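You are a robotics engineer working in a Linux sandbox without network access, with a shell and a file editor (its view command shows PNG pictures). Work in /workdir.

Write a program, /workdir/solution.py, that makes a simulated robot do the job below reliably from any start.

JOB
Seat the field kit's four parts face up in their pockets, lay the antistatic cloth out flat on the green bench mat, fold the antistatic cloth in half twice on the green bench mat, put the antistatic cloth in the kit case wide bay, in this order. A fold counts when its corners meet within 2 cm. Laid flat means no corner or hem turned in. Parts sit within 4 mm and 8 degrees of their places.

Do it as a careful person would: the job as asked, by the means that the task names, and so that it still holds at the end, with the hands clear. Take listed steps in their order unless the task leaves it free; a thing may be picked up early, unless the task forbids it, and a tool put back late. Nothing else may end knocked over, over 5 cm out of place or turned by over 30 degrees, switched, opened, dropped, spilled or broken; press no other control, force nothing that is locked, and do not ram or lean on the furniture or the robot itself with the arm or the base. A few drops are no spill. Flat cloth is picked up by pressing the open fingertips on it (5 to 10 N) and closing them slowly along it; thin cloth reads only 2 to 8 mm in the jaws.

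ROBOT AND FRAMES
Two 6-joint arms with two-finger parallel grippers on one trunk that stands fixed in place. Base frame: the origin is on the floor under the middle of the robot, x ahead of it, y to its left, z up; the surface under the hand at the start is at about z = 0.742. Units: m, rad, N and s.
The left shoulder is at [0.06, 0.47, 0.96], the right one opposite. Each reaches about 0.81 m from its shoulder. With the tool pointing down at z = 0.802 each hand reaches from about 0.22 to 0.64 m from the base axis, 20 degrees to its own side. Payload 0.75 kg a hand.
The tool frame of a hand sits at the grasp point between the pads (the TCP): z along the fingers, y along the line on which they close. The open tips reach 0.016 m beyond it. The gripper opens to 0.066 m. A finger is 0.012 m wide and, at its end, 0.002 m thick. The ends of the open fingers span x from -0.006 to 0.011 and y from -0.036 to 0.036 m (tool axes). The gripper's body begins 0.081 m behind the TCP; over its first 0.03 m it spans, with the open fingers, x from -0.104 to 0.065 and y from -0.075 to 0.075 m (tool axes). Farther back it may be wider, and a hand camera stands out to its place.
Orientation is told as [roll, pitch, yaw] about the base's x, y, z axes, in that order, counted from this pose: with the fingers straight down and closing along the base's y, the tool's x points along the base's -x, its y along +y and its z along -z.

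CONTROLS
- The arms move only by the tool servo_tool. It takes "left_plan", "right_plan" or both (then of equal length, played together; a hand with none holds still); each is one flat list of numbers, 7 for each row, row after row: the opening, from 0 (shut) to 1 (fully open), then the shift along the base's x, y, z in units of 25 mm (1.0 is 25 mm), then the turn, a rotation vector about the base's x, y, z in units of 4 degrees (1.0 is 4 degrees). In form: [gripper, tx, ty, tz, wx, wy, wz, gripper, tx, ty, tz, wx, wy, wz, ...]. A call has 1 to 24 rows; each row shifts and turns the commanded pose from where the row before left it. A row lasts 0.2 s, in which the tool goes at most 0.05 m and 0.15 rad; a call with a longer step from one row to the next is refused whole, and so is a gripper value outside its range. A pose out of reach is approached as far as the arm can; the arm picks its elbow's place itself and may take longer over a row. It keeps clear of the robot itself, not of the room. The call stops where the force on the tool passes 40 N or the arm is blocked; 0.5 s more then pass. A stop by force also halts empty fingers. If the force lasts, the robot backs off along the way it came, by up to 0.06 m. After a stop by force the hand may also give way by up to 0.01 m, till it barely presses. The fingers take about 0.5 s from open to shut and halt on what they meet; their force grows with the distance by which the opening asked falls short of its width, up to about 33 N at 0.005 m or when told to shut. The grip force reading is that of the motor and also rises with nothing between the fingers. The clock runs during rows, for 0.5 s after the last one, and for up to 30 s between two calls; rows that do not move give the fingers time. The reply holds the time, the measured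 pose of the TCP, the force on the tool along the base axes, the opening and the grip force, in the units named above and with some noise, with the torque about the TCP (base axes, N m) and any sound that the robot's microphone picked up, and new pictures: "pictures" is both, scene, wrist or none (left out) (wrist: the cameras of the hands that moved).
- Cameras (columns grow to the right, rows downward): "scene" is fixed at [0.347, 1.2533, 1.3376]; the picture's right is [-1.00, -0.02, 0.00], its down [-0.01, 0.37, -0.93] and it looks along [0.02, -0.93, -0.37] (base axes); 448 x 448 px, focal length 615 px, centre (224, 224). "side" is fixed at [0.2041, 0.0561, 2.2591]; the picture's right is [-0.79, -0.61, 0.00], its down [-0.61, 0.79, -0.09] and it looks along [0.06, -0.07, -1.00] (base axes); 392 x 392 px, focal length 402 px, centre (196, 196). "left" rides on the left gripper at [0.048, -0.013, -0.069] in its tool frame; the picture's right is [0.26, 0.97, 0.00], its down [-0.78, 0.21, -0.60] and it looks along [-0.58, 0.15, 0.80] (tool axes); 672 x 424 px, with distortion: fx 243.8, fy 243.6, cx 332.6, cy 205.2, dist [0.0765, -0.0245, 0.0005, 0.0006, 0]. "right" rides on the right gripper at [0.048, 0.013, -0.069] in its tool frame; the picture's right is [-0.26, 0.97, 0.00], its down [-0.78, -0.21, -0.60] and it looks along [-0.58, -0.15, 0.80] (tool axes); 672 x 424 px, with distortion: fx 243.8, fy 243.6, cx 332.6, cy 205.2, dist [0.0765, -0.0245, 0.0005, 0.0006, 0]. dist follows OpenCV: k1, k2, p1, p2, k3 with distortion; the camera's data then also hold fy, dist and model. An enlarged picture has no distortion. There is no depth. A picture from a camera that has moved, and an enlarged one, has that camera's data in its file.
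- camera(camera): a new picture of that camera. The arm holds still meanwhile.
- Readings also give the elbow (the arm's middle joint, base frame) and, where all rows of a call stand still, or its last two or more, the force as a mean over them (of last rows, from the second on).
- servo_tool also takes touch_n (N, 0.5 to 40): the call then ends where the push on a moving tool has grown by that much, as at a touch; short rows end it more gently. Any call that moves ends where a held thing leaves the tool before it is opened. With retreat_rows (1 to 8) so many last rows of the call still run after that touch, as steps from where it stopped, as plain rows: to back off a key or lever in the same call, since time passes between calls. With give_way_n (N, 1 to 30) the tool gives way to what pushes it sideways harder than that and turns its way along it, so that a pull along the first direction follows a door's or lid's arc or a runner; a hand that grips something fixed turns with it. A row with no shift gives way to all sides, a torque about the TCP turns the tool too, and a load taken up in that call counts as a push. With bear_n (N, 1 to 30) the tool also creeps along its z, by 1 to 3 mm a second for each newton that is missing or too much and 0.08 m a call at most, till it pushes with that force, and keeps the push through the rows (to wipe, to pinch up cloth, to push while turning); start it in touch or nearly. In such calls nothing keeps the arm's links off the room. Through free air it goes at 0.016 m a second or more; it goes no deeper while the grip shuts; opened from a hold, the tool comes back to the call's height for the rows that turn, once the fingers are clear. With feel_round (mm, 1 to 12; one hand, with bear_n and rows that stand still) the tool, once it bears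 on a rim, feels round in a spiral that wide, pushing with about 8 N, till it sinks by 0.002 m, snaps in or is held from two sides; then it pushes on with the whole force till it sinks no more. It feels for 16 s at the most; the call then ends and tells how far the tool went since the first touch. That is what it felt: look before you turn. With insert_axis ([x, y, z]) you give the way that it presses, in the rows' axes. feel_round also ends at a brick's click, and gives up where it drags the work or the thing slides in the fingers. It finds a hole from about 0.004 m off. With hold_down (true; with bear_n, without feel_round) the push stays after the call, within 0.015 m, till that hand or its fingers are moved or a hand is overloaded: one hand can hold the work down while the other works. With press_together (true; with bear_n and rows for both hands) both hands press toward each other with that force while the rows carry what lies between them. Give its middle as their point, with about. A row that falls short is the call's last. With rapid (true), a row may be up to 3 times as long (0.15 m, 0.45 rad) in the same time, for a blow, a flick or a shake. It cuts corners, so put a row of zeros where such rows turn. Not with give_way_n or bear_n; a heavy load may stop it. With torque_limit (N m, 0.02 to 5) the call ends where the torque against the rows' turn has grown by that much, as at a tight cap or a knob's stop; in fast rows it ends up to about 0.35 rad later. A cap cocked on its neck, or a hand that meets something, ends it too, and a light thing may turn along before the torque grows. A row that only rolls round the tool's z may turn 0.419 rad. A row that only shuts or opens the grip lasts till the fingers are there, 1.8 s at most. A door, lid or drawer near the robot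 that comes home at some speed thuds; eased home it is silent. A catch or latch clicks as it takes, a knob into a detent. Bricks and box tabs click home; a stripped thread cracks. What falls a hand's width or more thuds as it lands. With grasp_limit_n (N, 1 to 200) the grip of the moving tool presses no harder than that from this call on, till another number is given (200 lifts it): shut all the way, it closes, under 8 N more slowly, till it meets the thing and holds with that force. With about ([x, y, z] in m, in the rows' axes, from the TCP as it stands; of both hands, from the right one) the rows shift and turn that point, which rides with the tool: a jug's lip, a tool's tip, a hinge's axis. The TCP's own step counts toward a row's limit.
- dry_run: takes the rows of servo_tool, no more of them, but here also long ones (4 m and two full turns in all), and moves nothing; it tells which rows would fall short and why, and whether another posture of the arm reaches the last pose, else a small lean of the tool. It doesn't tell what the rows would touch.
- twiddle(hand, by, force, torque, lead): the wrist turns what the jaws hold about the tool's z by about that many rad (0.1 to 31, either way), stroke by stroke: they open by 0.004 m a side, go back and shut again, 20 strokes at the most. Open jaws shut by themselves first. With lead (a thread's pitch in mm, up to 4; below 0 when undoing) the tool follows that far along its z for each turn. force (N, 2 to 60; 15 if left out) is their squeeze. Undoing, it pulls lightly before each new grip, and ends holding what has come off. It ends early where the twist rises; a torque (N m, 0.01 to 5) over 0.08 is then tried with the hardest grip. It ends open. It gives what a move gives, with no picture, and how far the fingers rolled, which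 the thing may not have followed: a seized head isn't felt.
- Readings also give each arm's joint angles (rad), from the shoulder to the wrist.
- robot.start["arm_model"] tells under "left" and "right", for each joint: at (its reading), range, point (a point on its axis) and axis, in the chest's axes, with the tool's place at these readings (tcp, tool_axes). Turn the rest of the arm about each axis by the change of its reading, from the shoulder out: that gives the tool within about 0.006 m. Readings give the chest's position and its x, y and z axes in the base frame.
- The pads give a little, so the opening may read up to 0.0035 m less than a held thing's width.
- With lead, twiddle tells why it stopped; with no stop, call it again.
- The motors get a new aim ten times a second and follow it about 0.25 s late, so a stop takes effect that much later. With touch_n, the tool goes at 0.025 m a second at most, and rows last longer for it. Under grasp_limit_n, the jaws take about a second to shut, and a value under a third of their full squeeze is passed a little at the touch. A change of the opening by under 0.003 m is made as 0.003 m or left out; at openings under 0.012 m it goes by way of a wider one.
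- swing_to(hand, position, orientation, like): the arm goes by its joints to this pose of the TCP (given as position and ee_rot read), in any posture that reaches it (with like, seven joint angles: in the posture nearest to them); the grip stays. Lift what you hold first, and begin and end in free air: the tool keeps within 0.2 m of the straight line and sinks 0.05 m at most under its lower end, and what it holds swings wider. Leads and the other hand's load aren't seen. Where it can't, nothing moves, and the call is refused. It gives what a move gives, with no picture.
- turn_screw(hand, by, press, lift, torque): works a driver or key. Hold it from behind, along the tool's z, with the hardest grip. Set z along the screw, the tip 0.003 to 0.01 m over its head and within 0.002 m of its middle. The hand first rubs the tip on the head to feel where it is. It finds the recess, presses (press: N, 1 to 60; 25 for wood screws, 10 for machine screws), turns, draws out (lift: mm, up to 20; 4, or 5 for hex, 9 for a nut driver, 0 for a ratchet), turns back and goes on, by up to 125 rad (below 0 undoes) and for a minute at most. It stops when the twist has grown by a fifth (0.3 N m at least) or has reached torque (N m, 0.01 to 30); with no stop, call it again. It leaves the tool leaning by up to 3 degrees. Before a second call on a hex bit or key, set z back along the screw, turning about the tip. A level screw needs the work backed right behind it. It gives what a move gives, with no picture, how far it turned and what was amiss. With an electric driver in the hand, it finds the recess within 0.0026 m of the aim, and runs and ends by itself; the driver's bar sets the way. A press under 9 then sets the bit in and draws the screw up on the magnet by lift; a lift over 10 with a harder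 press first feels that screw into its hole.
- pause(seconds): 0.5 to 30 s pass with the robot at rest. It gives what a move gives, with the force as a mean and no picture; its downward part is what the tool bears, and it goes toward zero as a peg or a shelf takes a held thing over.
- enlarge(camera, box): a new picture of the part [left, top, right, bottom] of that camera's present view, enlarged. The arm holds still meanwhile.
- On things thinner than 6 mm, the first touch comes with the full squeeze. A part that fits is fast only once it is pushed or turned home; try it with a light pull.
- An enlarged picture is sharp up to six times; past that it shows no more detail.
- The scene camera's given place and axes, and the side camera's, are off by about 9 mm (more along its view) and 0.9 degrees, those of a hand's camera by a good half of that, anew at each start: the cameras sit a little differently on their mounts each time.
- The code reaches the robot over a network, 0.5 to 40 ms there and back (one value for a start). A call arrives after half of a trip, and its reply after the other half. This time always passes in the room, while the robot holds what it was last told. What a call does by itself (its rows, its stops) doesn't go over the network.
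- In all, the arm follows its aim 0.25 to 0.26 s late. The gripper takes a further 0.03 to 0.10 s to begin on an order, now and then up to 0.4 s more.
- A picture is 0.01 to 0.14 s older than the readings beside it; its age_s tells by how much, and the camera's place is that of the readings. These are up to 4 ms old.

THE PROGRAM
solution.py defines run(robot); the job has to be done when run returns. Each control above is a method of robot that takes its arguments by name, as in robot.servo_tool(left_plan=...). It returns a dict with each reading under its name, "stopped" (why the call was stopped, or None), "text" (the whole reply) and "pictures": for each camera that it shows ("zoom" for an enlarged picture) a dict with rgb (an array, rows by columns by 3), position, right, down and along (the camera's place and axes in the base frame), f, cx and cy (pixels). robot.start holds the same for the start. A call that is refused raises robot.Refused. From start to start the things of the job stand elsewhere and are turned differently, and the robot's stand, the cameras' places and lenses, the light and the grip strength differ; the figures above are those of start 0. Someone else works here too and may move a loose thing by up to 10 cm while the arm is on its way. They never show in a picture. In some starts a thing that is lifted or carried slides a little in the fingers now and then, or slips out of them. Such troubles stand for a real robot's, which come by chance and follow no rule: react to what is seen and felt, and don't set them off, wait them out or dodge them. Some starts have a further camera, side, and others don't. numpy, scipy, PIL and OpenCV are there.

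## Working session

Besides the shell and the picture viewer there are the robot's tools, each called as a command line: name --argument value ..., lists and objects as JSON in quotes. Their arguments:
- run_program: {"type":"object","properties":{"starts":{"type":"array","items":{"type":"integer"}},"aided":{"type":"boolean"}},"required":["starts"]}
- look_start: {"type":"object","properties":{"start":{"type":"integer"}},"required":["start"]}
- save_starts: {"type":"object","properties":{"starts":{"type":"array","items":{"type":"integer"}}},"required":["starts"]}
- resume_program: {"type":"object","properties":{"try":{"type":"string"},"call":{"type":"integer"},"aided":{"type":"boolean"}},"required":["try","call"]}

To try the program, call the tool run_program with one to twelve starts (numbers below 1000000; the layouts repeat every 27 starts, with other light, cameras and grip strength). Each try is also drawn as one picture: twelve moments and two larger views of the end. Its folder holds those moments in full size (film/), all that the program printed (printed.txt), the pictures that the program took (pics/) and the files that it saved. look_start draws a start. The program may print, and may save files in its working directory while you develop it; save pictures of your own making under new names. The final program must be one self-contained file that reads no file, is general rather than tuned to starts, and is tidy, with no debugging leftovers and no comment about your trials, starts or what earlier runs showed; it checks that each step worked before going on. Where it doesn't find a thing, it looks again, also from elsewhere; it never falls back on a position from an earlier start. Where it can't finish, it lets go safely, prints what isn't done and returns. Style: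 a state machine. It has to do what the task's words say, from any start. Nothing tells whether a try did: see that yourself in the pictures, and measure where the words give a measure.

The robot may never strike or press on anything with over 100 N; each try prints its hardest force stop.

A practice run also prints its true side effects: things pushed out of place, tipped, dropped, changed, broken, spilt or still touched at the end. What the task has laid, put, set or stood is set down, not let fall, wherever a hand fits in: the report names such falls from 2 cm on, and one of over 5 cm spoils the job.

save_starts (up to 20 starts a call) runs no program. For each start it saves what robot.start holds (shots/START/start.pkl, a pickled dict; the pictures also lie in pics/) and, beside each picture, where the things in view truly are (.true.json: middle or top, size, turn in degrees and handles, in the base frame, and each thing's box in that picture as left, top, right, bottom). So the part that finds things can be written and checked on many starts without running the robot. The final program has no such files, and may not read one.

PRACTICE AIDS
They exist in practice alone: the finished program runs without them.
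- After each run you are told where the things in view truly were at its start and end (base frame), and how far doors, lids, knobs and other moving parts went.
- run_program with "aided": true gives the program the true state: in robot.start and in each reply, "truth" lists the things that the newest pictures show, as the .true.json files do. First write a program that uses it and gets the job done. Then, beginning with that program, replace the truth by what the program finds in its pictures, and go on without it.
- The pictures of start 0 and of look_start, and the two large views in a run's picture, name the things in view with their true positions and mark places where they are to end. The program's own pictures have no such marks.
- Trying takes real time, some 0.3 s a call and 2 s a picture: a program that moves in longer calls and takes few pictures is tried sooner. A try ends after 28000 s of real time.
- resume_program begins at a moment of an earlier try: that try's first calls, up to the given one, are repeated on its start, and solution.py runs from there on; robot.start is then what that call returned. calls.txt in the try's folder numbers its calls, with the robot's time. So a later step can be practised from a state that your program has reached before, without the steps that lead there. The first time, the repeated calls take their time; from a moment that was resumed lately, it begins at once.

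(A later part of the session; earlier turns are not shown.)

```bash
cd /workdir && ls && ls src && wc -l src/* && cat b.sh && cat q1m.py && cat j1m.py && cat ed.py
```

```text
__pycache__
b.sh
cal.pkl
cal1.py
cal2.py
cat_im.py
chk.py
cl.py
col.py
dev.py
e1.py
e10m.py
e11m.py
e2.py
e3.py
e4.py
e4m.py
e5.py
e5m.py
e6.py
e6m.py
e7m.py
e8.py
e8m.py
e9.py
e9m.py
ed.py
f0.py
f1m.py
f2.py
f2m.py
f3.py
f3m.py
fing.py
fl.py
flats.pkl
fo.py
g1m.py
g2m.py
g3m.py
g4m.py
g5m.py
geo.py
h1m.py
h2m.py
hys.py
j1m.py
j2m.py
k1m.py
kq.py
ks.py
l1m.py
le.py
lg.sh
lib0.py
m1m.py
mkres.py
mm.py
mont.py
n1m.py
nq.py
o1m.py
o2m.py
o3m.py
oor.py
p1m.py
p2m.py
p3m.py
pics
pk.py
pm.py
q1m.py
res.py
rs.sh
runs
seq.py
shots
solution.py
src
src_ctx10
src_ctx11
src_ctx12
src_ctx7
src_ctx8
src_ctx9
start0
sz.py
t.py
t1.py
t2.py
tab.py
tr.py
v
var.py
z2.py
zz.py
10_geometry.py
20_camera.py
30_rig.py
40_survey.py
42_kit.py
43_seat.py
45_cloth.py
50_pinch.py
60_flatten.py
70_fold.py
80_job.py
dev_draw.py
dev_log.py
   124 src/10_geometry.py
   165 src/20_camera.py
   212 src/30_rig.py
   132 src/40_survey.py
   191 src/42_kit.py
   216 src/43_seat.py
   159 src/45_cloth.py
   259 src/50_pinch.py
   186 src/60_flatten.py
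   282 src/70_fold.py
   133 src/80_job.py
    57 src/dev_draw.py
    23 src/dev_log.py
  2139 total
cat src/10*.py src/dev_log.py src/dev_draw.py src/[2-8]*.py $@ > solution.py && python -m py_compile solution.py
class ClothJob(Job):
    MOST_VISITS=dict(Job.MOST_VISITS,spread=16,fold_once=2,fold_again=2,stow=4)
    def seat_part(s):
        s.mat.case=Frame(*s.mat.to_base([0.028,0.362]),s.mat.yaw); s.loose=[]; s.steps_done=1
        return s.check_cloth
    def spread(s):
        return Job.spread(s) if W.robot.t<700 else None
def run(robot):
    import traceback
    W.robot=robot=Logged(robot); W.hist=[]; W.mat=None; job=ClothJob(robot)
    try: job.run()
    except Exception as e: log(traceback.format_exc()); W.hist.append('EXC '+repr(e)[:90])
    print(round(robot.t),*W.hist); saved(job.rig,W.mat)
def run(robot):
    import traceback
    W.robot=robot=Logged(robot); W.hist=[]; W.mat=None; job=Job(robot); setup(job)
    try: job.run()
    except Exception as e: log(traceback.format_exc()); W.hist.append('EXC '+repr(e)[:90])
    print(round(robot.t),*W.hist); saved(job.rig,W.mat)
def setup(job):
    job.MOST_VISITS=dict(job.MOST_VISITS,spread=14,fold_once=2,fold_again=2,stow=1)
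def sub(f,a,b):
    f=f if '/' in f or f.endswith('m.py') else [x for x in __import__('glob').glob('src/*') if x.startswith('src/'+f)][0]
    s=open(f).read(); assert s.count(a)==1,(f,a,s.count(a)); open(f,'w').write(s.replace(a,b))
def between(f,a,b,new):
    f=[x for x in __import__('glob').glob('src/*') if x.startswith('src/'+f)][0]
    s=open(f).read(); i=s.index(a); j=s.index(b,i) if b else len(s); open(f,'w').write(s[:i]+new+s[j:])
```

```bash
cd /workdir && cat src/80_job.py
```

```text
# ---------------------------------------------------------------- the state machine

class Job:
    """Each state does or checks one step and returns the next state. After trouble the hands let go and look anew."""

    MOST_VISITS = {"calibrate": 4, "seat_part": 14, "check_kit": 6, "spread": 70, "fold_once": 10, "fold_again": 9, "stow": 5}
    STEPS = ("seating the parts", "laying the cloth flat", "folding it once", "folding it again", "stowing it")

    def __init__(self, robot):
        self.robot, self.rig = robot, Rig(robot)
        self.mat = self.kit = self.spreader = self.shape = self.guess = None
        self.loose, self.steps_done, self.visits = list(PARTS), 0, {}
        self.near_misses, self.pointing = 0, 0.0

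    def run(self):
        state = self.calibrate
        while state:
            name = state.__name__
            self.visits[name] = self.visits.get(name, 0) + 1
            if self.visits[name] > self.MOST_VISITS.get(name, 80):
                break
            log('STATE', name)
            try:
                state = state()
            except (Trouble, self.robot.Refused) as trouble:
                print("%s: %s" % (name, str(trouble)[:70]))
                log('TROUBLE', trouble)
                state = self.recover(state)
        self.clear_hands()
        print("not done: " + ", ".join(self.STEPS[self.steps_done:]) if self.steps_done < len(self.STEPS) else "done")

    def recover(self, state):
        """Sets down what the hands hold. Returns the state that takes a fresh look."""
        at_kit = state in (self.seat_part, self.check_kit)
        try:
            if at_kit:
                self.kit.put_back(self.loose[0] if self.loose else None)
            elif self.mat:
                put_cloth_down(self.rig, self.mat)
        except (Trouble, self.robot.Refused) as trouble:
            print("letting go: %s" % trouble)
        return state if at_kit or not self.mat else self.check_cloth

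    def clear_hands(self):
        for arm in self.rig.arms:
            arm.opening = FULL_OPENING
            if arm.pose()[0][2] < BENCH_HEIGHT + 0.12:
                self.rig.move({arm: [shifted(arm, 0.1 * UP)]})
            self.rig.move({arm: [parked(arm)]})

    def calibrate(self):
        self.mat = survey(self.rig, 0.15 * np.sin(2 * (self.visits["calibrate"] - 1)))
        self.kit, self.spreader = Kit(self.rig, self.mat), Spreader(self.rig, self.mat)
        self.guess = self.mat.centre + [-0.03, -0.35]
        W.mat = self.mat; log('mat', self.mat.numbers(), self.mat.level)  # dev
        return self.seat_part

    def seat_part(self):
        self.kit.locate(self.loose)
        if self.kit.seat(self.loose[0]):
            self.loose.pop(0)
        return self.seat_part if self.loose else self.check_kit

    def check_kit(self):
        self.loose = self.kit.unseated()
        self.mat.case = self.kit.case.frame()
        W.hist.append('P%d' % self.visits.get('seat_part', 0)); log('KIT', [rel(p) for p in PARTS])  # dev
        if self.loose:
            return self.seat_part
        self.steps_done = max(self.steps_done, 1)
        return self.check_cloth

    def check_cloth(self):
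        """Goes on from the furthest step that the cloth's shape bears out."""
        shape = self.shape = see_cloth(self.rig, self.mat, self.guess)
        self.guess = shape.centre
        report(self)  # dev
        if self.steps_done >= 4 and is_packet(shape):
            if lies_in_bay(shape, self.mat):
                self.steps_done = 5
                return None
            return self.stow
        if self.steps_done == 3 and is_strip(shape):
            return self.fold_again
        folded, self.steps_done = self.steps_done >= 3 and shape.cover < 0.6, 1
        if shape.cover > 0.8 and lies_flat(shape, self.mat, min(self.near_misses / 3, 1)):
            self.steps_done = 2
            return self.fold_once
        self.near_misses += shape.cover > 0.9
        return self.unfold if folded and shape.centre[1] < self.mat.left - 0.05 else self.spread

    def spread(self):
        self.guess = self.spreader.step(self.shape)
        return self.check_cloth

    def unfold(self):
        self.guess = self.spreader.unfold(self.shape)
        return self.check_cloth

    def fold_once(self):
        tag('fold1')  # dev
        self.guess, self.steps_done = fold_once(self.rig, self.mat, self.shape), 3
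        tag('F1')  # dev
        return self.check_cloth

    def fold_again(self):
        tag('fold2')  # dev
        corners = even_out(self.rig, self.mat, self.shape)
        W.hist.append('E:%s' % (xy()[:2] if corners else 'no')); log('EVEN', K())  # dev
        if not corners:
            return self.unfold
        self.guess, self.steps_done = fold_again(self.rig, self.mat, corners), 4
        self.pointing = -np.pi / 4
        tag('F2')  # dev
        return self.check_cloth

    def stow(self):
        tag('stow')  # dev
        rig, mat, pinches = self.rig, self.mat, closed_corner_pinches(self.shape, self.pointing)
        if self.shape.centre[1] < mat.left and (self.pointing < 0 or not pinches[0].plan(rig.left, mat)):
            self.guess, self.pointing = bring_round(rig, mat, pinches), 0.5
            tag('BR')  # dev
        else:
            rig.travel({rig.right: parked(rig.right)})
            self.guess, self.pointing = stow(rig, mat, self.shape, pinches), np.pi / 4
            tag('ST')  # dev
        return self.check_cloth


def run(robot):
    Job(robot).run()
```

```bash
cd /workdir && cat src/70_fold.py
```

```text
# ---------------------------------------------------------------- folding

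def ridge(centre, across, opening):
    return Pinch(centre - across * opening / 2, across, opening, 0.0)


def fold_once(rig, mat, shape):
    """Pinches up the cloth's middle line at both sides, lets the halves hang together and lays them down."""
    near_left, near_right, far_right, far_left = shape.corners()
    middles = {rig.left: (near_left + far_left) / 2, rig.right: (near_right + far_right) / 2}
    along = unit(middles[rig.left] - middles[rig.right])
    held = take_up(rig, mat, {
        arm: [ridge(middles[arm] - arm.side * inset * along + X.bias * left_of(along), -left_of(along), opening) for inset, opening in X.ridges]
        for arm in rig.arms})
    if not held:
        raise Trouble("the cloth's middle can't be pinched up")
    pair = Pair(rig, mat, held)
    pair.span += X.stretch
    depth = CLOTH_SIDE / 2 - np.mean([pinch.opening for pinch in held.values()]) / 2
    tow = max(mat.right + CLOTH_SIDE - X.over - X.lefty, 0)
    last = np.array([mat.near + 0.19 + X.slant * tow, mat.right + CLOTH_SIDE / 2 - X.over])
    log('held', [held[arm].held - middles[arm] for arm in rig.arms], [arm.gap for arm in rig.arms])
    stations = [(last - [ahead, 0], depth * height + 0.012, np.pi / 2) for ahead, height in X.lay]
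    pair.carry([(pair.centre, 0.1, pair.angle), (pair.centre, depth + 0.04, pair.angle), (stations[0][0], depth + 0.04, np.pi / 2)], 0.1)
    rig.grip({arm: 0 for arm in rig.arms}, 4)
    log('hang', K())  # dev
    pair.carry(stations, 0.08)
    log('laid', K())  # dev
    let_go(rig, rig.arms, (0.5, 0))
    return last - [depth / 2, 0]


def best_path(scores, toll):
    """The column in each row along the connected path with the highest sum; each step aside costs the toll."""
    totals, steps = scores[0], []
    for row in scores[1:]:
        choices = np.stack([np.r_[-np.inf, totals[:-1]] - toll, totals, np.r_[totals[1:], -np.inf] - toll])
        steps.append(choices.argmax(0) - 1)
        totals = choices.max(0) + row
    path = [totals.argmax()]
    for step in steps[::-1]:
        path.append(path[-1] + step[path[-1]])
    return np.array(path[::-1])


def layer_edges(view, mat, start, along, inward):
    """How far inward of a line the cloth's outline and its top layer's edge run.

    Seen aslant from outside, the top layer begins with a sharp rise in brightness. Where an edge arches
    up it seems farther in, so its outermost stretches count.
    """
    depths = np.arange(-0.03, 0.075, 0.0005)
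    places = start + np.arange(0, 0.07, 0.001)[:, None, None] * along + depths[:, None] * inward
    rgb, shown = view.colours(np.dstack([places, np.full(places.shape[:2], mat.level + 0.003)]))
    cloth = shrink(cloth_mask(rgb) & shown, 1)
    rims, rows = cloth.argmax(1), np.arange(len(cloth))
    usable = cloth.any(1) & shown[rows, np.maximum(rims - 6, 0)] & shown[rows, np.minimum(rims + 40, len(depths) - 1)]
    if usable.sum() < 20:
        raise Trouble("the cloth's edge isn't in view")
    bright = np.log(smooth(rgb[..., 0], 1.0) + 5)
    rise = np.roll(bright, -2, 1) - np.roll(bright, 2, 1)
    rise -= np.maximum(np.minimum(np.roll(rise, 6, 1), np.roll(rise, -6, 1)), 0)
    rise = np.clip(rise, -0.05, 0.15) * (np.cumsum(cloth, 1) > 6) * shrink(shown & cloth, 4)
    rise[:, -8:] = 0
    path = best_path(rise, 0.03)
    edges = np.where(gaussian_filter1d(rise[rows, path], 6) > X.band, path, rims)
    W.dbg = rgb, rims, path, gaussian_filter1d(rise[rows, path], 6), edges  # dev
    return [np.percentile(depths[found[usable]], 30) for found in (rims, edges)]


def corner_pose(arm, mat, corner, ways):
    """A pose from which the hand's camera sees a corner aslant from outside."""
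    axes = tool_axes(heading(ways.sum(0)), 0.4)
    eye = at(corner + 0.01 * ways.sum(0), mat.level) - 0.2 * axes @ unit([-0.18, 0, 1])
    return eye + axes @ (arm.TIP - arm.mount[0]), axes


def corner_layers(rig, mat, corners, ways):
    """How far inside each hand's corner the outline and the top layer lie, along both ways in."""
    for arm in corners:
        arm.opening = FULL_OPENING
    rig.travel({arm: corner_pose(arm, mat, corners[arm], ways[arm]) for arm in corners})
    found = {}
    for arm, corner in corners.items():
        view, (up, across) = rig.look(arm), ways[arm]
        first = layer_edges(view, mat, corner + 0.025 * across, across, up)
        second = layer_edges(view, mat, corner + (max(first[1], 0) + 0.012) * up, up, across)
        found[arm] = np.array([first, second]).T
        log('layers', arm.name, found[arm].ravel() * 1e3, corner, up, K())
    return found


def rub(rig, mat, strokes):
    """Presses each hand's fingertips lightly on a spot of the top layer and slides it by a shift."""
    poses = {arm: within_reach(arm, at(spot, mat.level + 0.014), arm.yaw, mat) for arm, (spot, _) in strokes.items()}
    for arm in strokes:
        arm.opening = 0.014
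    rig.move({arm: [(tip + 0.03 * UP, axes), (tip, axes)] for arm, (tip, axes) in poses.items()}, 0.12)
    rig.settle(poses, 0.003, 2)
    rig.move({arm: [(tip - 0.014 * UP, axes)] for arm, (tip, axes) in poses.items()}, 0.03)
    rig.grip({arm: arm.opening for arm in strokes}, 6, bear_n=X.rub)
    start, led = {arm: arm.pose()[0] for arm in strokes}, {arm: np.zeros(3) for arm in strokes}

    def slid(arm):
        return (arm.pose()[0] - start[arm]) * [1, 1, 0]
    for _ in range(14):
        behind = {arm: at(shift, 0) - slid(arm) for arm, (_, shift) in strokes.items()}
        leads = {arm: rest * min(0.8, 0.006 / np.linalg.norm(rest)) for arm, rest in behind.items()
                 if rest[:2] @ unit(strokes[arm][1]) > 0.0015}
        if not leads or rig.shift({arm: [(arm.opening, lead / 2)] * 2 for arm, lead in leads.items()}, bear_n=X.rub):
            break
        for arm, lead in leads.items():
            led[arm] += lead
    for arm in strokes: log('rub', arm.name, strokes[arm][1] * 1e3, slid(arm) * 1e3, led[arm] * 1e3, (start[arm] - poses[arm][0]) * 1e3)  # dev
    rig.shift({arm: [(arm.opening, 0.7 * (slid(arm) - led[arm]) + 0.004 * UP)] + [(arm.opening, 0.012 * UP)] * 3 for arm in strokes})


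def even_out(rig, mat, shape):
    """Draws the strip's top layer out till its corners lie on the lower ones.

    A top layer that hides the lower one is first drawn back. Returns the outline's and the top layer's
    corner at each hand, or None if they don't come to meet.
    """
    left, right = rig.arms
    corners = dict(zip(rig.arms, shape.corners()))
    along = unit(corners[left] - corners[right])
    up = -left_of(along)
    ways = {arm: np.array([up, -arm.side * along]) for arm in rig.arms}
    uncoverings = {arm: 2 for arm in rig.arms}
    for _ in range(9):
        found = corner_layers(rig, mat, corners, ways)
        short, inset = ({arm: np.diff(found[arm][:, way])[0] for arm in rig.arms} for way in (0, 1))
        slant, aside = short[left] - short[right], 1.15 * (inset[right] - inset[left]) - X.aside
        for arm in rig.arms:
            arm.yaw = heading(ways[arm].sum(0))
        hidden = [arm for arm in rig.arms if short[arm] < 0.0035 and uncoverings[arm] > 0]
        if hidden:
            rub(rig, mat, {arm: (corners[arm] + [0.115, 0.035] @ ways[arm], 0.01 * up) for arm in hidden})
            uncoverings = {arm: uncoverings[arm] - (arm in hidden) for arm in rig.arms}
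        elif max(short.values()) < X.even and abs(aside) < X.even2:
            return {arm: corners[arm] + found[arm] @ ways[arm] for arm in rig.arms}
        else:
            pulls = {arm: 0.85 * max(short[arm] - X.shy, 0) + 0.15 * arm.side * slant for arm in rig.arms}
            rub(rig, mat, {arm: (corners[arm] + (found[arm][1] + 0.03) @ ways[arm], (arm.side * 0.001 - aside) * along - pulls[arm] * up)
                           for arm in rig.arms})
            uncoverings = {arm: int(np.hypot(pulls[arm], aside) > 0.011) for arm in rig.arms}
    return None


def fold_again(rig, mat, corners):
    """Takes both layers at the strip's open right corner and swings that half over onto the left one.

    The end juts over the mat's edge, so the outer finger gets below the lower layer. The swing runs low and
    wide, which keeps the far corner from rolling under, and the hand leans into it so as not to kink the cloth.
    """
    left, arm = rig.arms
    near_left, near_right = corners[left][0], corners[arm][0]
    inward = unit(near_left - near_right)
    along = -left_of(inward)
    bite = max(X.bite2, 0.006 - MAT_HALF[1] - mat.to_local(near_right)[1])
    pinches = [Pinch(near_right + (X.inset2 + more) * along, inward, bite + more / 2, X.margin2, X.drop) for more in (0, 0.008, 0.016)]
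    log('overhang', -MAT_HALF[1] - mat.to_local(near_right)[1], near_right, near_left, K())
    X.force = X.force2  # dev
    held = take_up(rig, mat, {arm: pinches}, 0.015, TWO_LAYERS)
    X.force = 5; rig.robot.camera(camera='right'); log('taken', arm.gap, K())  # dev
    if not held:
        raise Trouble("the strip's end can't be taken up")
    grasp = held[arm]
    inset = (grasp.spot - near_right) @ along
    tow = -max(near_left[1] - X.lefty, 0.01) * (inward + X.slant * along)
    start = grasp.held + tow
    rig.move({arm: [(at(start, mat.level + 0.025), grasp.pose[1])]}, 0.06)
    ways = np.array([along, -inward])
    near_left = near_left + tow + corner_layers(rig, mat, {left: near_left + tow}, {left: ways})[left].mean(0) @ ways
    rig.travel({left: parked(left)})
    inward = unit(near_left + inset * along - start)
    along = -left_of(inward)
    goal = near_left + inset * along - (grasp.bite - X.out2) * inward

    def station(share, aside, height, swing, lean):
        return within_reach(arm, at(start + share * (goal - start) + aside * along, mat.level + height),
                            heading(along) + swing, mat, [(direction(heading(inward) + swing), lean)])
    for step in X.arc:
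        if rig.move({arm: [station(*step)]}, 0.08) or arm.gap < EMPTY_JAWS:
            raise Trouble("the strip's end didn't come along")
        log('arc', step[0], arm.gap, 'lean %.2f' % (-arm.pose()[1][:2, 2] @ direction(heading(inward) + step[3])), K()); step[0] > X.show and scene_zoom(rig, at(near_left + 0.08 * along - 0.1 * inward, mat.level + 0.03), 0.3)  # dev
    rig.settle({arm: station(*X.arc[-1])}, 0.0015, 4)
    log('placed', arm.pose()[0], goal, K())
    withdraw(rig, arm)
    log('open', K())
    uncurl(rig, mat, arm, near_left, inward, X.brush)
    rig.travel({arm: parked(arm)})  # dev
    log('AFTER', corner_layers(rig, mat, {left: near_left}, {left: ways})[left].ravel() * 1e3); zoom(rig, left, near_left + 0.03 * ways.sum(0), 0.1)  # dev
    return near_left + (along - inward) * CLOTH_SIDE / 4


def uncurl(rig, mat, arm, corner, outward, height):
    """One finger skids away from the packet's open corner, holding the other just high enough to brush it flat."""
    arm.opening = FULL_OPENING
    tip = at(corner + (0.014 - FULL_OPENING / 2) * outward - X.side * left_of(outward), mat.level + 0.008)
    pose = within_reach(arm, tip, heading(outward) - np.pi / 2, mat, [(outward, height / FULL_OPENING)])
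    rig.move({arm: [(tip + lift * UP, pose[1]) for lift in (0.06, 0.015)]}, 0.15)
    rig.settle({arm: (tip + 0.012 * UP, pose[1])}, 0.002, 3)
    rig.move({arm: [(tip - 0.004 * UP, pose[1])]}, 0.03)
    rig.grip({arm: FULL_OPENING}, 6, bear_n=X.rub)
    for _ in range(3):
        log('uncurl', (arm.pose()[0] - tip) * 1e3, 'rise %.4f' % (-FULL_OPENING * arm.pose()[1][:2, 2] @ outward), K())
        astray = cross(outward, arm.pose()[0] - tip) * left_of(outward)
        rig.shift({arm: [(FULL_OPENING, at(0.02 * outward - astray, 0) / 4)] * 4}, bear_n=X.rub)
    log('uncurl', (arm.pose()[0] - tip) * 1e3, 'rise %.4f' % (-FULL_OPENING * arm.pose()[1][:2, 2] @ outward), K())
    rig.shift({arm: [(FULL_OPENING, 0.012 * UP)] * 4})


def closed_corner_pinches(shape, pointing):
    """Pinches on the packet's corner that points about this way from its middle."""
    corner = max(shape.corners(), key=lambda corner: corner @ direction(pointing))
    inward = unit(shape.corners().mean(0) - corner)
    return [Pinch(shape.edge_near(corner)[0], inward, bite, 0.008) for bite in (X.biteC, X.biteC + 0.008)]


def swivel_path(start, pointing):
    """The gentlest left-hand bend that ends where both hands reach, and the way the trailing packet points along it."""
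    for slip in np.arange(0.2, 1.5, 0.02):
        path, ways = [start], [pointing]
        while path[-1][1] < X.gy and len(path) < 25:
            bend = min(slip, X.most - ways[-1])
            path.append(path[-1] + 0.02 * direction(ways[-1] + bend + 0.07 * np.sin(bend)))
            ways.append(ways[-1] + 0.02 * np.sin(bend) / 0.15)
        if path[-1][1] >= X.gy and path[-1][0] < X.gx:
            break
    log('slip', slip)
    return path, ways


def bring_round(rig, mat, pinches):
    """Draws the packet by its closed corner into the left hand's reach. Returns where it then lies."""
    arm = rig.right
    held = take_up(rig, mat, {arm: pinches}, 0.025)
    if not held:
        raise Trouble("the packet can't be taken up")
    path, pointing = swivel_path(held[arm].held, heading(-held[arm].inward))
    heights = np.r_[np.full(len(path) - 1, X.low), 0.012]
    poses = [within_reach(arm, at(point, mat.level + height), arm.yaw + way - pointing[0], mat) for point, way, height in zip(path, pointing, heights)]
    if rig.move({arm: poses}, 0.07) or arm.gap < EMPTY_JAWS:
        raise Trouble("the packet didn't come along")
    log('round', K(), path[-1], pointing[-1])
    let_go(rig, [arm], 0.3 * direction(pointing[-1]), 0.03)
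    return path[-1] - 0.1 * direction(pointing[-1])


def stow(rig, mat, shape, pinches):
    """Takes the packet by its closed corner and draws it low over the case's rim into the bay."""
    arm = rig.left
    held = take_up(rig, mat, {arm: pinches})
    if not held:
        raise Trouble("the packet can't be taken up")
    start, bay = held[arm].held, mat.case.to_base(BAY_CENTRE)
    diagonal = direction(mat.case.yaw + np.pi / 4)
    goal = bay + diagonal * (distance(start, shape.corners().mean(0)) + 0.004)
    stations = [(start + 0.03 * unit(goal - start), X.high * 0.7), (start + 0.09 * direction(X.way), X.high), (goal - 0.09 * diagonal, X.high),
                (goal - 0.03 * diagonal, 0.055), (goal, 0.022)]
    for point, height in stations:
        if rig.move({arm: [within_reach(arm, at(point, mat.level + height), arm.yaw, mat)]}, 0.08) or arm.gap < EMPTY_JAWS:
            raise Trouble("the packet didn't come along")
        log('stow', K())  # dev
    let_go(rig, [arm], 0.3 * diagonal, 0.02)
    return bay


def is_strip(shape):
    return 0.42 < shape.cover < 0.56


def is_packet(shape):
    return 0.22 < shape.cover < 0.31 and shape.length < 0.28


def lies_in_bay(shape, mat):
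    log('bay?', outside(mat.case, shape.points, BAY_HALF, BAY_CENTRE).max())
    return outside(mat.case, shape.points, BAY_HALF, BAY_CENTRE).max() < 0.008
```

```bash
cd /workdir && cat src/50_pinch.py src/45_cloth.py
```

```text
# ---------------------------------------------------------------- taking up cloth

GRIPPER_BODY = np.array([[x, y * side, -0.097] for x, y in ((-0.104, 0.04), (0.0, 0.075), (0.065, 0.05)) for side in (1, -1)])
LEAST_HAND_GAP = 0.012
EMPTY_JAWS = 0.0012
TWO_LAYERS = 0.00195
KIT_HEIGHT = 0.042


def leaned(axes, towards, angle):
    """The tool with its body leaning towards a level direction."""
    return turn(np.cross(UP, at(unit(towards), 0)) * angle) @ axes


def outside(frame, points, half, centre=0.0):
    """How far the points lie outside an oblong; negative within it."""
    return (abs(frame.to_local(points)[..., :2] - centre) - half).max(-1)


def headroom(mat, tip, axes):
    """How far the gripper's body stays above the bench, and above the case with the parts in it."""
    points = tip + GRIPPER_BODY @ axes.T
    return (points[:, 2] - mat.level - KIT_HEIGHT * (outside(mat.case, points, CASE.size[:2] / 2) < 0.025)).min()


def bare_for_fingers(mat, points):
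    return bool(np.all((outside(mat.case, points, CASE.size[:2] / 2) > 0.012) | (outside(mat.case, points, BAY_HALF, BAY_CENTRE) < -0.012)))


def within_reach(arm, tip, yaw, mat, leans=()):
    """The pose nearest to the wanted one that the arm reaches with the gripper's body clear."""
    bearing = arm.bearing(tip)
    outwards = direction(bearing)
    changes = sorted(itertools.product(np.arange(-0.6, 1.5, 0.05), (0, 0.3, 0.6, 1.0)), key=lambda c: abs(c[0]) + c[1])
    for shortfall in np.arange(0, 0.4, 0.01):
        for tilt, untwist in changes:
            axes = tool_axes(bearing + np.clip(yaw - bearing, untwist - 2.9, 2.9 - untwist))
            for towards, angle in (*leans, (-outwards, tilt)):
                axes = leaned(axes, towards, angle)
            point = tip - at(outwards, 0) * shortfall
            rise = max(0, 0.008 - headroom(mat, point, axes))
            if rise < 0.012 + shortfall and arm.reaches(point + rise * UP, axes):
                return point + rise * UP, axes
    raise Trouble("the %s hand can't get there" % arm.name)


def shifted(arm, shift):
    """The tool's pose moved by the shift, leaning back or falling short as its reach demands."""
    tip, axes = arm.pose()
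    outwards = direction(arm.bearing(tip))
    for shortfall, tilt in itertools.product(np.arange(0, 0.1, 0.01), np.arange(0, 0.3, 0.05)):
        pose = tip + shift - at(outwards, 0) * shortfall, leaned(axes, -outwards, tilt)
        if arm.reaches(*pose):
            return pose
    return tip + shift, axes


class Pinch:
    """Cloth is taken at an edge: the inner finger lands a bite inside it and the outer one a margin outside.

    With a margin the outer finger sweeps the edge up, with all its layers, while the inner one stays put.
    Without one both fingers stand on the cloth and gather its top layer.
    """

    def __init__(self, edge, inward, bite, margin=0.006, drop=0.0):
        self.edge, self.inward, self.bite, self.margin = edge, unit(inward), bite, margin
        self.scoops, self.drop = margin > 0, drop
        self.opening = self.yaw = self.tilt = self.closing = self.pose = self.held = self.spot = self.depth = None

    def plan(self, arm, mat, lean=0.0):
        """Finds a pose with both fingertips on the level and room to press. Tells whether there is one."""
        bearing = arm.bearing(self.edge)
        off_line = wrap(bearing - heading(self.inward) - np.pi / 2, np.pi)
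        choices = itertools.product(np.arange(0, min(0.7, abs(off_line)) + 0.01, 0.1),
                                    np.arange(lean, 0.76, 0.05))
        for twist, tilt in sorted(choices, key=lambda choice: 2 * choice[0] + choice[1]):
            self.yaw = bearing - off_line + twist * np.sign(off_line)
            self.closing = direction(heading(self.inward) + twist * np.sign(off_line))
            margin = self.margin + 0.005 * np.tan(twist) * self.scoops
            self.opening = self.bite + margin
            tip, axes = at(self.edge + self.closing * (self.bite - margin) / 2, mat.level), tool_axes(self.yaw, tilt)
            if (all(arm.reaches(tip + axes[:, 2] * depth, axes) for depth in (0.02, -0.05))
                    and arm.joints_for(tip, axes)[2] > 0.62 and headroom(mat, tip, axes) > 0.006
                    and bare_for_fingers(mat, self.edge + np.outer([-margin, self.bite], self.closing))):
                self.pose, self.tilt = (tip + 0.006 * UP, leaned(axes, -self.closing, self.roll(0))), tilt
                return True
        return False

    def roll(self, share):
        """The lean that keeps the outer finger on the mat when this share of the opening is closed."""
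        if self.drop:
            return (self.drop if self.opening * (1 - share) > self.bite - X.caught else X.after) / self.opening
        return self.scoops * min((X.thick - X.sink * share) / (self.opening * (1 - share) + 0.002), X.maxroll)

    def roll_rows(self, arm, angle, shift=np.zeros(3), count=2):
        spin = np.cross(at(self.closing, 0), UP) * angle
        return [(arm.opening, (shift + 1e-4 * UP - np.cross(spin, self.pose[1] @ arm.TIP)) / count, spin / count)] * count

    def slide(self):
        return at(self.closing, 0) * self.opening / 2 * self.scoops


def plan_pinches(rig, mat, pinches):
    """Plans the pinches so that the two grippers stay apart. Tells whether that works."""
    for lean in np.arange(0, 0.72, 0.05):
        if not all(pinch.plan(arm, mat, lean) for arm, pinch in pinches.items()):
            return False
        poses = [[(pinches[arm].pose[0] + shift, pinches[arm].pose[1]) for shift in (0.03 * UP, pinches[arm].slide())]
                 if arm in pinches else [arm.pose()] for arm in rig.arms]
        if min(hand_gap(*pair) for pair in itertools.product(*poses)) > LEAST_HAND_GAP:
            return True
    return False


def close_on_cloth(rig, pinches):
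    """Presses the open fingers down, then in turns slides each tool as its pinch asks and shuts it a little."""
    force = X.force
    start = {arm: arm.pose()[0] for arm in pinches}
    rig.grip({arm: arm.opening for arm in pinches}, 7, bear_n=force)
    pressed = {arm: arm.pose()[0] for arm in pinches}  # dev
    led = {arm: np.zeros(3) for arm in pinches}
    count = int(np.ceil(max(pinch.opening for pinch in pinches.values()) / X.step))
    track = {arm: [] for arm in pinches}  # dev

    def slid(arm):
        return (arm.pose()[0] - start[arm]) * [1, 1, 0]
    for step in range(count - 1):
        for attempt in range(X.attempts):
            rows = {}
            for arm, pinch in pinches.items():
                way = at(pinch.closing, 0)
                behind = pinch.slide() * (step + 1) / (count - 0.5) - slid(arm)
                lead = np.clip(behind @ way, 0, 0.006) * way + X.across * (behind - (behind @ way) * way)
                if attempt and np.linalg.norm(lead) < 0.002:
                    continue
                lead += way * X.lead * pinch.scoops * (step == 0)
                led[arm] += lead
                roll = pinch.roll((step + 0.5) / count) - pinch.roll(max(step - 0.5, 0) / count)
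                rows[arm] = pinch.roll_rows(arm, roll * (not attempt), lead)
            if rows and rig.shift(rows, bear_n=force):
                led = {arm: slid(arm) for arm in pinches}
                rig.grip({arm: arm.opening for arm in pinches}, 4, bear_n=force)
        rig.shift({arm: [(pinch.opening * (1 - (step + 1) / count) * (step < count - 2), np.zeros(3))]
                   for arm, pinch in pinches.items()}, **X.pics)
        for arm in pinches: track[arm].append(int(round(slid(arm)[:2] @ pinches[arm].closing * 1e3)))  # dev
    for arm, pinch in pinches.items():
        pinch.held = arm.pose()[0][:2]
        pinch.spot = start[arm][:2] + pinch.closing * pinch.opening / 2
        pinch.depth = (pinch.spot - pinch.edge) @ pinch.closing
        log('slid', arm.name, (pressed[arm] - start[arm])[:2] @ pinch.closing, slid(arm)[:2] @ pinch.closing, pinch.opening / 2, 'across', cross(pinch.closing, slid(arm)), X.force, X.thick, pinch.depth, track[arm])
    rig.shift({arm: [(0, at(0.6 * (slid(arm) - led[arm]), 0.008))] + [(0, 3e-5 * UP)] * 2 for arm in pinches})


def take_up(rig, mat, choices, lift=0.035, least_gap=EMPTY_JAWS):
    """Tries each arm's pinches in turn till all hold cloth. Returns the pinches that hold, or None."""
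    waiting, held = {arm: list(pinches) for arm, pinches in choices.items()}, {}
    heights = 0.09, 0.025
    while waiting and all(waiting.values()):
        pinches = {arm: rest.pop(0) for arm, rest in waiting.items()}
        if X.vary: X.force, X.thick = X.vary()  # dev
        if not plan_pinches(rig, mat, pinches):
            log('no pose')
            break

        def above(height):
            return {arm: (pinch.pose[0] + height * UP, pinch.pose[1]) for arm, pinch in pinches.items()}
        for arm, pinch in pinches.items():
            arm.opening, arm.yaw = pinch.opening, pinch.yaw
            draw([(pinch.pose[0][:2], arm.yaw, pinch.opening)])
        if rig.move({arm: [above(height)[arm] for height in heights] for arm in pinches}, 0.2):
            break
        heights = 0.025,
        rig.settle(above(0.018), 0.002, 2)
        rig.move({arm: [pose] for arm, pose in above(0).items()}, 0.06)
        rig.settle(above(0), 0.0015, 4)
        close_on_cloth(rig, pinches)
        rig.move({arm: [(at(pinch.held, mat.level + lift), pinch.pose[1])] for arm, pinch in pinches.items()}, 0.06)
        for arm, pinch in pinches.items():
            log('P', arm.name, 'scoop' if pinch.scoops else 'ridge', pinch.bite, 'tilt %.2f' % np.arccos(-pinch.pose[1][2, 2]), arm.gap, 'OK' if arm.gap > EMPTY_JAWS else 'fail')
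            if arm.gap > least_gap:
                held[arm] = pinch
                del waiting[arm]
    if waiting:
        let_go(rig, list(choices))
        return None
    return held


def let_go(rig, arms, away=(0.0, 0.0), opening=0.028, clear=0.012):
    """Opens the fingers while drawing them away from the cloth's edge, and lifts the hands once they are clear of it."""
    for arm in arms:
        arm.opening = opening
    rig.move({arm: [shifted(arm, at(away, 0) * 0.012)] for arm in arms}, 0.03)
    rig.grip({arm: opening for arm in arms})
    rig.move({arm: [shifted(arm, at(away, 0) * clear + height * UP) for height in (0.02, 0.07)] for arm in arms}, 0.12)


def withdraw(rig, arm, opening=0.02):
    """Lets go with a leaning hand: the upper finger lifts, then both slide back along their own length."""
    axes = arm.pose()[1]
    arm.opening = opening
    rig.move({arm: [shifted(arm, axes[:, 1] * np.sign(axes[2, 1]) * opening / 2)]}, 0.03)
    rig.move({arm: [shifted(arm, -0.025 * axes[:, 2])]}, 0.05)
    rig.move({arm: [shifted(arm, 0.07 * UP)]}, 0.12)


class Pair:
    """Both hands with cloth between them, moved as one. Its angle is that of the line from right to left."""

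    def __init__(self, rig, mat, held):
        self.rig, self.mat = rig, mat
        left, right = (held[arm].held for arm in rig.arms)
        self.centre, self.span = (left + right) / 2, distance(left, right)
        self.angle = np.pi / 2 + wrap(heading(left - right) - np.pi / 2)
        self.twists = {arm: arm.yaw - self.angle for arm in rig.arms}

    def poses(self, centre, height, angle, pitch=(0.0, 0.0), splay=(0.0, 0.0), turns=(0.0, 0.0)):
        """Pitch leans the tools' bodies to the left of the line; splay leans them apart, more so where needed."""
        along = direction(angle)
        for more in np.arange(0, 1.0, 0.1):
            poses = {arm: within_reach(arm, at(centre + along * arm.side * self.span / 2, self.mat.level + height),
                                       angle + self.twists[arm] + own_turn, self.mat,
                                       [(along * arm.side, own_splay + more), (left_of(along), own_pitch)])
                     for arm, own_pitch, own_splay, own_turn in zip(self.rig.arms, pitch, splay, turns)}
            if hand_gap(*poses.values()) > LEAST_HAND_GAP:
                return poses
        raise Trouble("the hands have no room side by side")

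    def carry(self, stations, speed):
        poses = [self.poses(*station) for station in stations]
        stop = self.rig.move({arm: [pose[arm] for pose in poses] for arm in self.rig.arms}, speed)
        if stop:
            raise Trouble("carrying the cloth: " + stop)
        if min(arm.gap for arm in self.rig.arms) < EMPTY_JAWS:
            raise Trouble("the cloth slipped out of a hand")

    def arrive(self, *station):
        poses = self.poses(*station)
        self.rig.move({arm: [pose] for arm, pose in poses.items()}, 0.05)
        self.rig.settle(poses, 0.0015, 4)


def put_cloth_down(rig, mat):
    """Whatever cloth the hands still hold is brought over the mat, lowered and let go."""
    holding = [arm for arm in rig.arms if arm.opening == 0 and arm.gap > EMPTY_JAWS]
    empty = [arm for arm in rig.arms if arm not in holding]
    for arm in empty:
        arm.opening = FULL_OPENING
        rig.move({arm: [shifted(arm, 0.06 * UP)]})
        rig.move({arm: [parked(arm)]})
    if holding:
        tips = np.array([arm.pose()[0] for arm in holding])
        middle = tips.mean(0)
        over = at(np.clip(middle[:2], mat.centre - [0.1, 0.1], mat.centre + [0.0, 0.05]), middle[2]) - middle
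        for shift in (over, (mat.level + 0.025 - tips[:, 2].min()) * UP):
            rig.move({arm: [shifted(arm, shift)] for arm in holding}, 0.1)
        let_go(rig, holding)


# ---------------------------------------------------------------- seeing the cloth

CLOTH_SIDE = 0.345


def cloth_mask(rgb):
    red, blue, bright = tints(rgb)
    return (red > 0.2) & (blue > -0.07) & (blue > 0.3 * red - 0.25) & (bright > 35)


def bench_mask(rgb):
    red, blue, bright = tints(rgb)
    return mat_mask(rgb) | ((abs(red - 0.13) < 0.15) & (blue < -0.1) & (bright > 60))


def chart_cloth(views, mat):
    """Where the views show cloth and where bare bench; the steepest view of a place counts most."""
    chart = Chart((mat.near - 0.1, mat.right - 0.38), (mat.far + 0.08, mat.left + 0.33), mat.level + 0.002, 0.0015)
    cloth = bench = total = 0
    shown_rgb = 0  # dev
    for view in views:
        rgb, shown = chart.draw(view)
        sight = chart.points - view.position
        weight = shrink(shown & (rgb.max(-1) > 38), 3) * (sight[..., 2] / np.linalg.norm(sight, axis=-1)) ** 12
        cloth, bench, total = cloth + weight * cloth_mask(rgb), bench + weight * bench_mask(rgb), total + weight
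        shown_rgb = shown_rgb + weight[..., None] * rgb  # dev
    charted(chart, shown_rgb / (total[..., None] + 1e-20), mat)  # dev
    return chart, grow(shrink(grow(cloth > total / 2, 2), 3), 1), bench > total / 2


class Tip:
    """A corner of an outline."""

    def __init__(self, index, point, inward, angle):
        self.index, self.point, self.inward, self.angle = index, point, inward, angle
        self.square = 1.3 < angle < 1.92


class Outline:
    """The cloth's outline on the bench, anticlockwise in even steps."""

    STEP = 0.003

    def __init__(self, points):
        points = gaussian_filter1d(points, 1.2, axis=0, mode="wrap")
        self.area = cross(points, np.roll(points, -1, 0)).sum() / 2
        points, self.area = points[::int(np.sign(self.area))], abs(self.area)
        points = np.vstack([points, points[:1]])
        way = np.r_[0, np.cumsum(np.linalg.norm(np.diff(points, axis=0), axis=1))]
        self.points = np.stack([np.interp(np.arange(0, way[-1], self.STEP), way, axis) for axis in points.T], 1)
        self.centre = self.points.mean(0)
        self.cover = self.area / CLOTH_SIDE ** 2
        self.length = np.linalg.norm(self.points[:, None] - self.points, axis=-1).max()
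        back, ahead = (np.roll(self.points, shift, 0) - self.points for shift in (13, -13))
        angles = np.arctan2(cross(ahead, back), (back * ahead).sum(1)) % (2 * np.pi)
        self.tips = []
        for i in np.argsort(angles):
            if self.tips and angles[i] > 2.5:
                break
            if all(distance(self.points[i], tip.point) > 0.03 for tip in self.tips):
                self.tips.append(Tip(i, self.points[i], unit(unit(back[i]) + unit(ahead[i])), angles[i]))

    def point(self, index):
        return self.points[index % len(self.points)]

    def holds(self, point):
        return cv2.pointPolygonTest(self.points.astype(np.float32), (float(point[0]), float(point[1])), False) > 0

    def edge(self, index):
        """The outline's point at this index and the way into the cloth from there."""
        return self.point(index + np.arange(-1, 2)).mean(0), left_of(unit(self.point(index + 6) - self.point(index - 6)))

    def edge_near(self, point):
        return self.edge(np.argmin(np.linalg.norm(self.points - point, axis=1)))

    def bow(self, first, last):
        piece = self.point(np.arange(min(first, last), max(first, last) + 1))
        return abs(cross(piece - piece[0], unit(piece[-1] - piece[0]))).max()

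    def straight_from(self, tip, sense):
        """The index where the straight edge that leaves this corner ends, and the corner there, if any."""
        steps = 8
        while steps < 135 and self.bow(tip.index, tip.index + sense * steps) < 0.005 + 0.04 * steps * self.STEP:
            steps += 1
        ahead = {(sense * (other.index - tip.index)) % len(self.points): other for other in self.tips}
        ends = [count for count in ahead if max(steps - 14, 0) < count <= steps + 2]
        if ends:
            return tip.index + sense * max(ends), ahead[max(ends)]
        return tip.index + sense * max(steps - 8, 6), None

    def corners(self):
        """The corners of the four-sided figure that fits: near left, near right, far right, far left."""
        box = cv2.boxPoints(cv2.minAreaRect(self.points.astype(np.float32))).astype(float)
        box = box[np.argsort([heading(corner - box.mean(0)) for corner in box])]
        lines = []
        for start, end in zip(box, np.roll(box, -1, 0)):
            along = (self.points - start) @ (end - start) / distance(start, end) ** 2
            side = self.points[(along > 0.1) & (along < 0.9) & (cross(unit(end - start), self.points - start) < 0.05)]
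            side = side if len(side) > 5 else np.array([start, end])
            lines.append((side.mean(0), np.linalg.svd(side - side.mean(0))[2][0]))
        found = np.array([p + u * cross(q - p, v) / cross(u, v) for (p, u), (q, v) in zip(np.roll(lines, 1, 0), lines)])
        return np.roll(found, -np.argmax(found @ [-1, 1]), 0)

    def corner_near(self, guess, ways):
        """Where the two edges that run along these ways from near the guess would meet, and their true ways."""
        lines = []
        for way, other in (ways, ways[::-1]):
            along, across = (self.points - guess) @ way, (self.points - guess) @ other
            side = self.points[(along > 0.03) & (along < 0.14) & (abs(across) < 0.04)]
            if len(side) < 15:
                raise Trouble("the cloth's corner isn't where it should be")
            line = np.linalg.svd(side - side.mean(0))[2][0]
            lines.append((side.mean(0), line * np.sign(line @ way)))
        (p, u), (q, v) = lines
        return p + u * cross(q - p, v) / cross(u, v), np.array([u, v])


def overhead(arm, target, tilt, height=1.35):
    """A pose from which the hand's camera looks down on the target."""
    bearing = arm.bearing(target)
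    radius = np.clip(distance(target, arm.kin.shoulder) - 0.10, 0.2, 0.405 if arm.side < 0 else 0.355)
    return hanging_from(at(arm.kin.shoulder[:2] + radius * direction(bearing), height), tool_axes(bearing, tilt), arm)


def see_cloth(rig, mat, guess):
    """The cloth's outline; looks again from elsewhere while it isn't seen whole from above."""
    left, right = rig.arms
    left.opening = right.opening = FULL_OPENING
    rig.travel({left: overhead(left, mat.centre + [-0.05, 0.05], 0.15), right: overhead(right, guess, -0.15)})
    views = [rig.look(left)]
    if guess[1] > mat.left:
        rig.travel({left: overhead(left, guess, 0.1)})
        views.append(rig.look(left))
    for elsewhere in (mat.centre + [0, -0.35], mat.centre, mat.centre + [0.1, 0.15], None):
        for tilt in (-0.15, 0.25):
            rig.travel({right: overhead(right, guess, tilt)})
            views.append(rig.look(right))
        chart, cloth, _ = chart_cloth(views, mat)
        patches = blobs(cloth, 3000)
        shape = Outline(chart.places(outline(patches[0]))) if patches else None
        if shape and (elsewhere is None or distance(shape.centre, guess) < 0.15):
            seen(rig, shape)  # dev
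            return shape
        guess = shape.centre if shape else elsewhere
    raise Trouble("the cloth isn't to be seen")


def glance(rig, arm, mat, target):
    """The cloth's outline as one hand sees it from above the target."""
    arm.opening = FULL_OPENING
    rig.travel({arm: overhead(arm, target, 0.15, 1.28)})
    chart, cloth, _ = chart_cloth([rig.look(arm)], mat)
    patches = blobs(cloth, 3000)
    if not patches:
        raise Trouble("the cloth isn't to be seen")
    seen(rig, None)  # dev
    return Outline(chart.places(outline(patches[0])))
```

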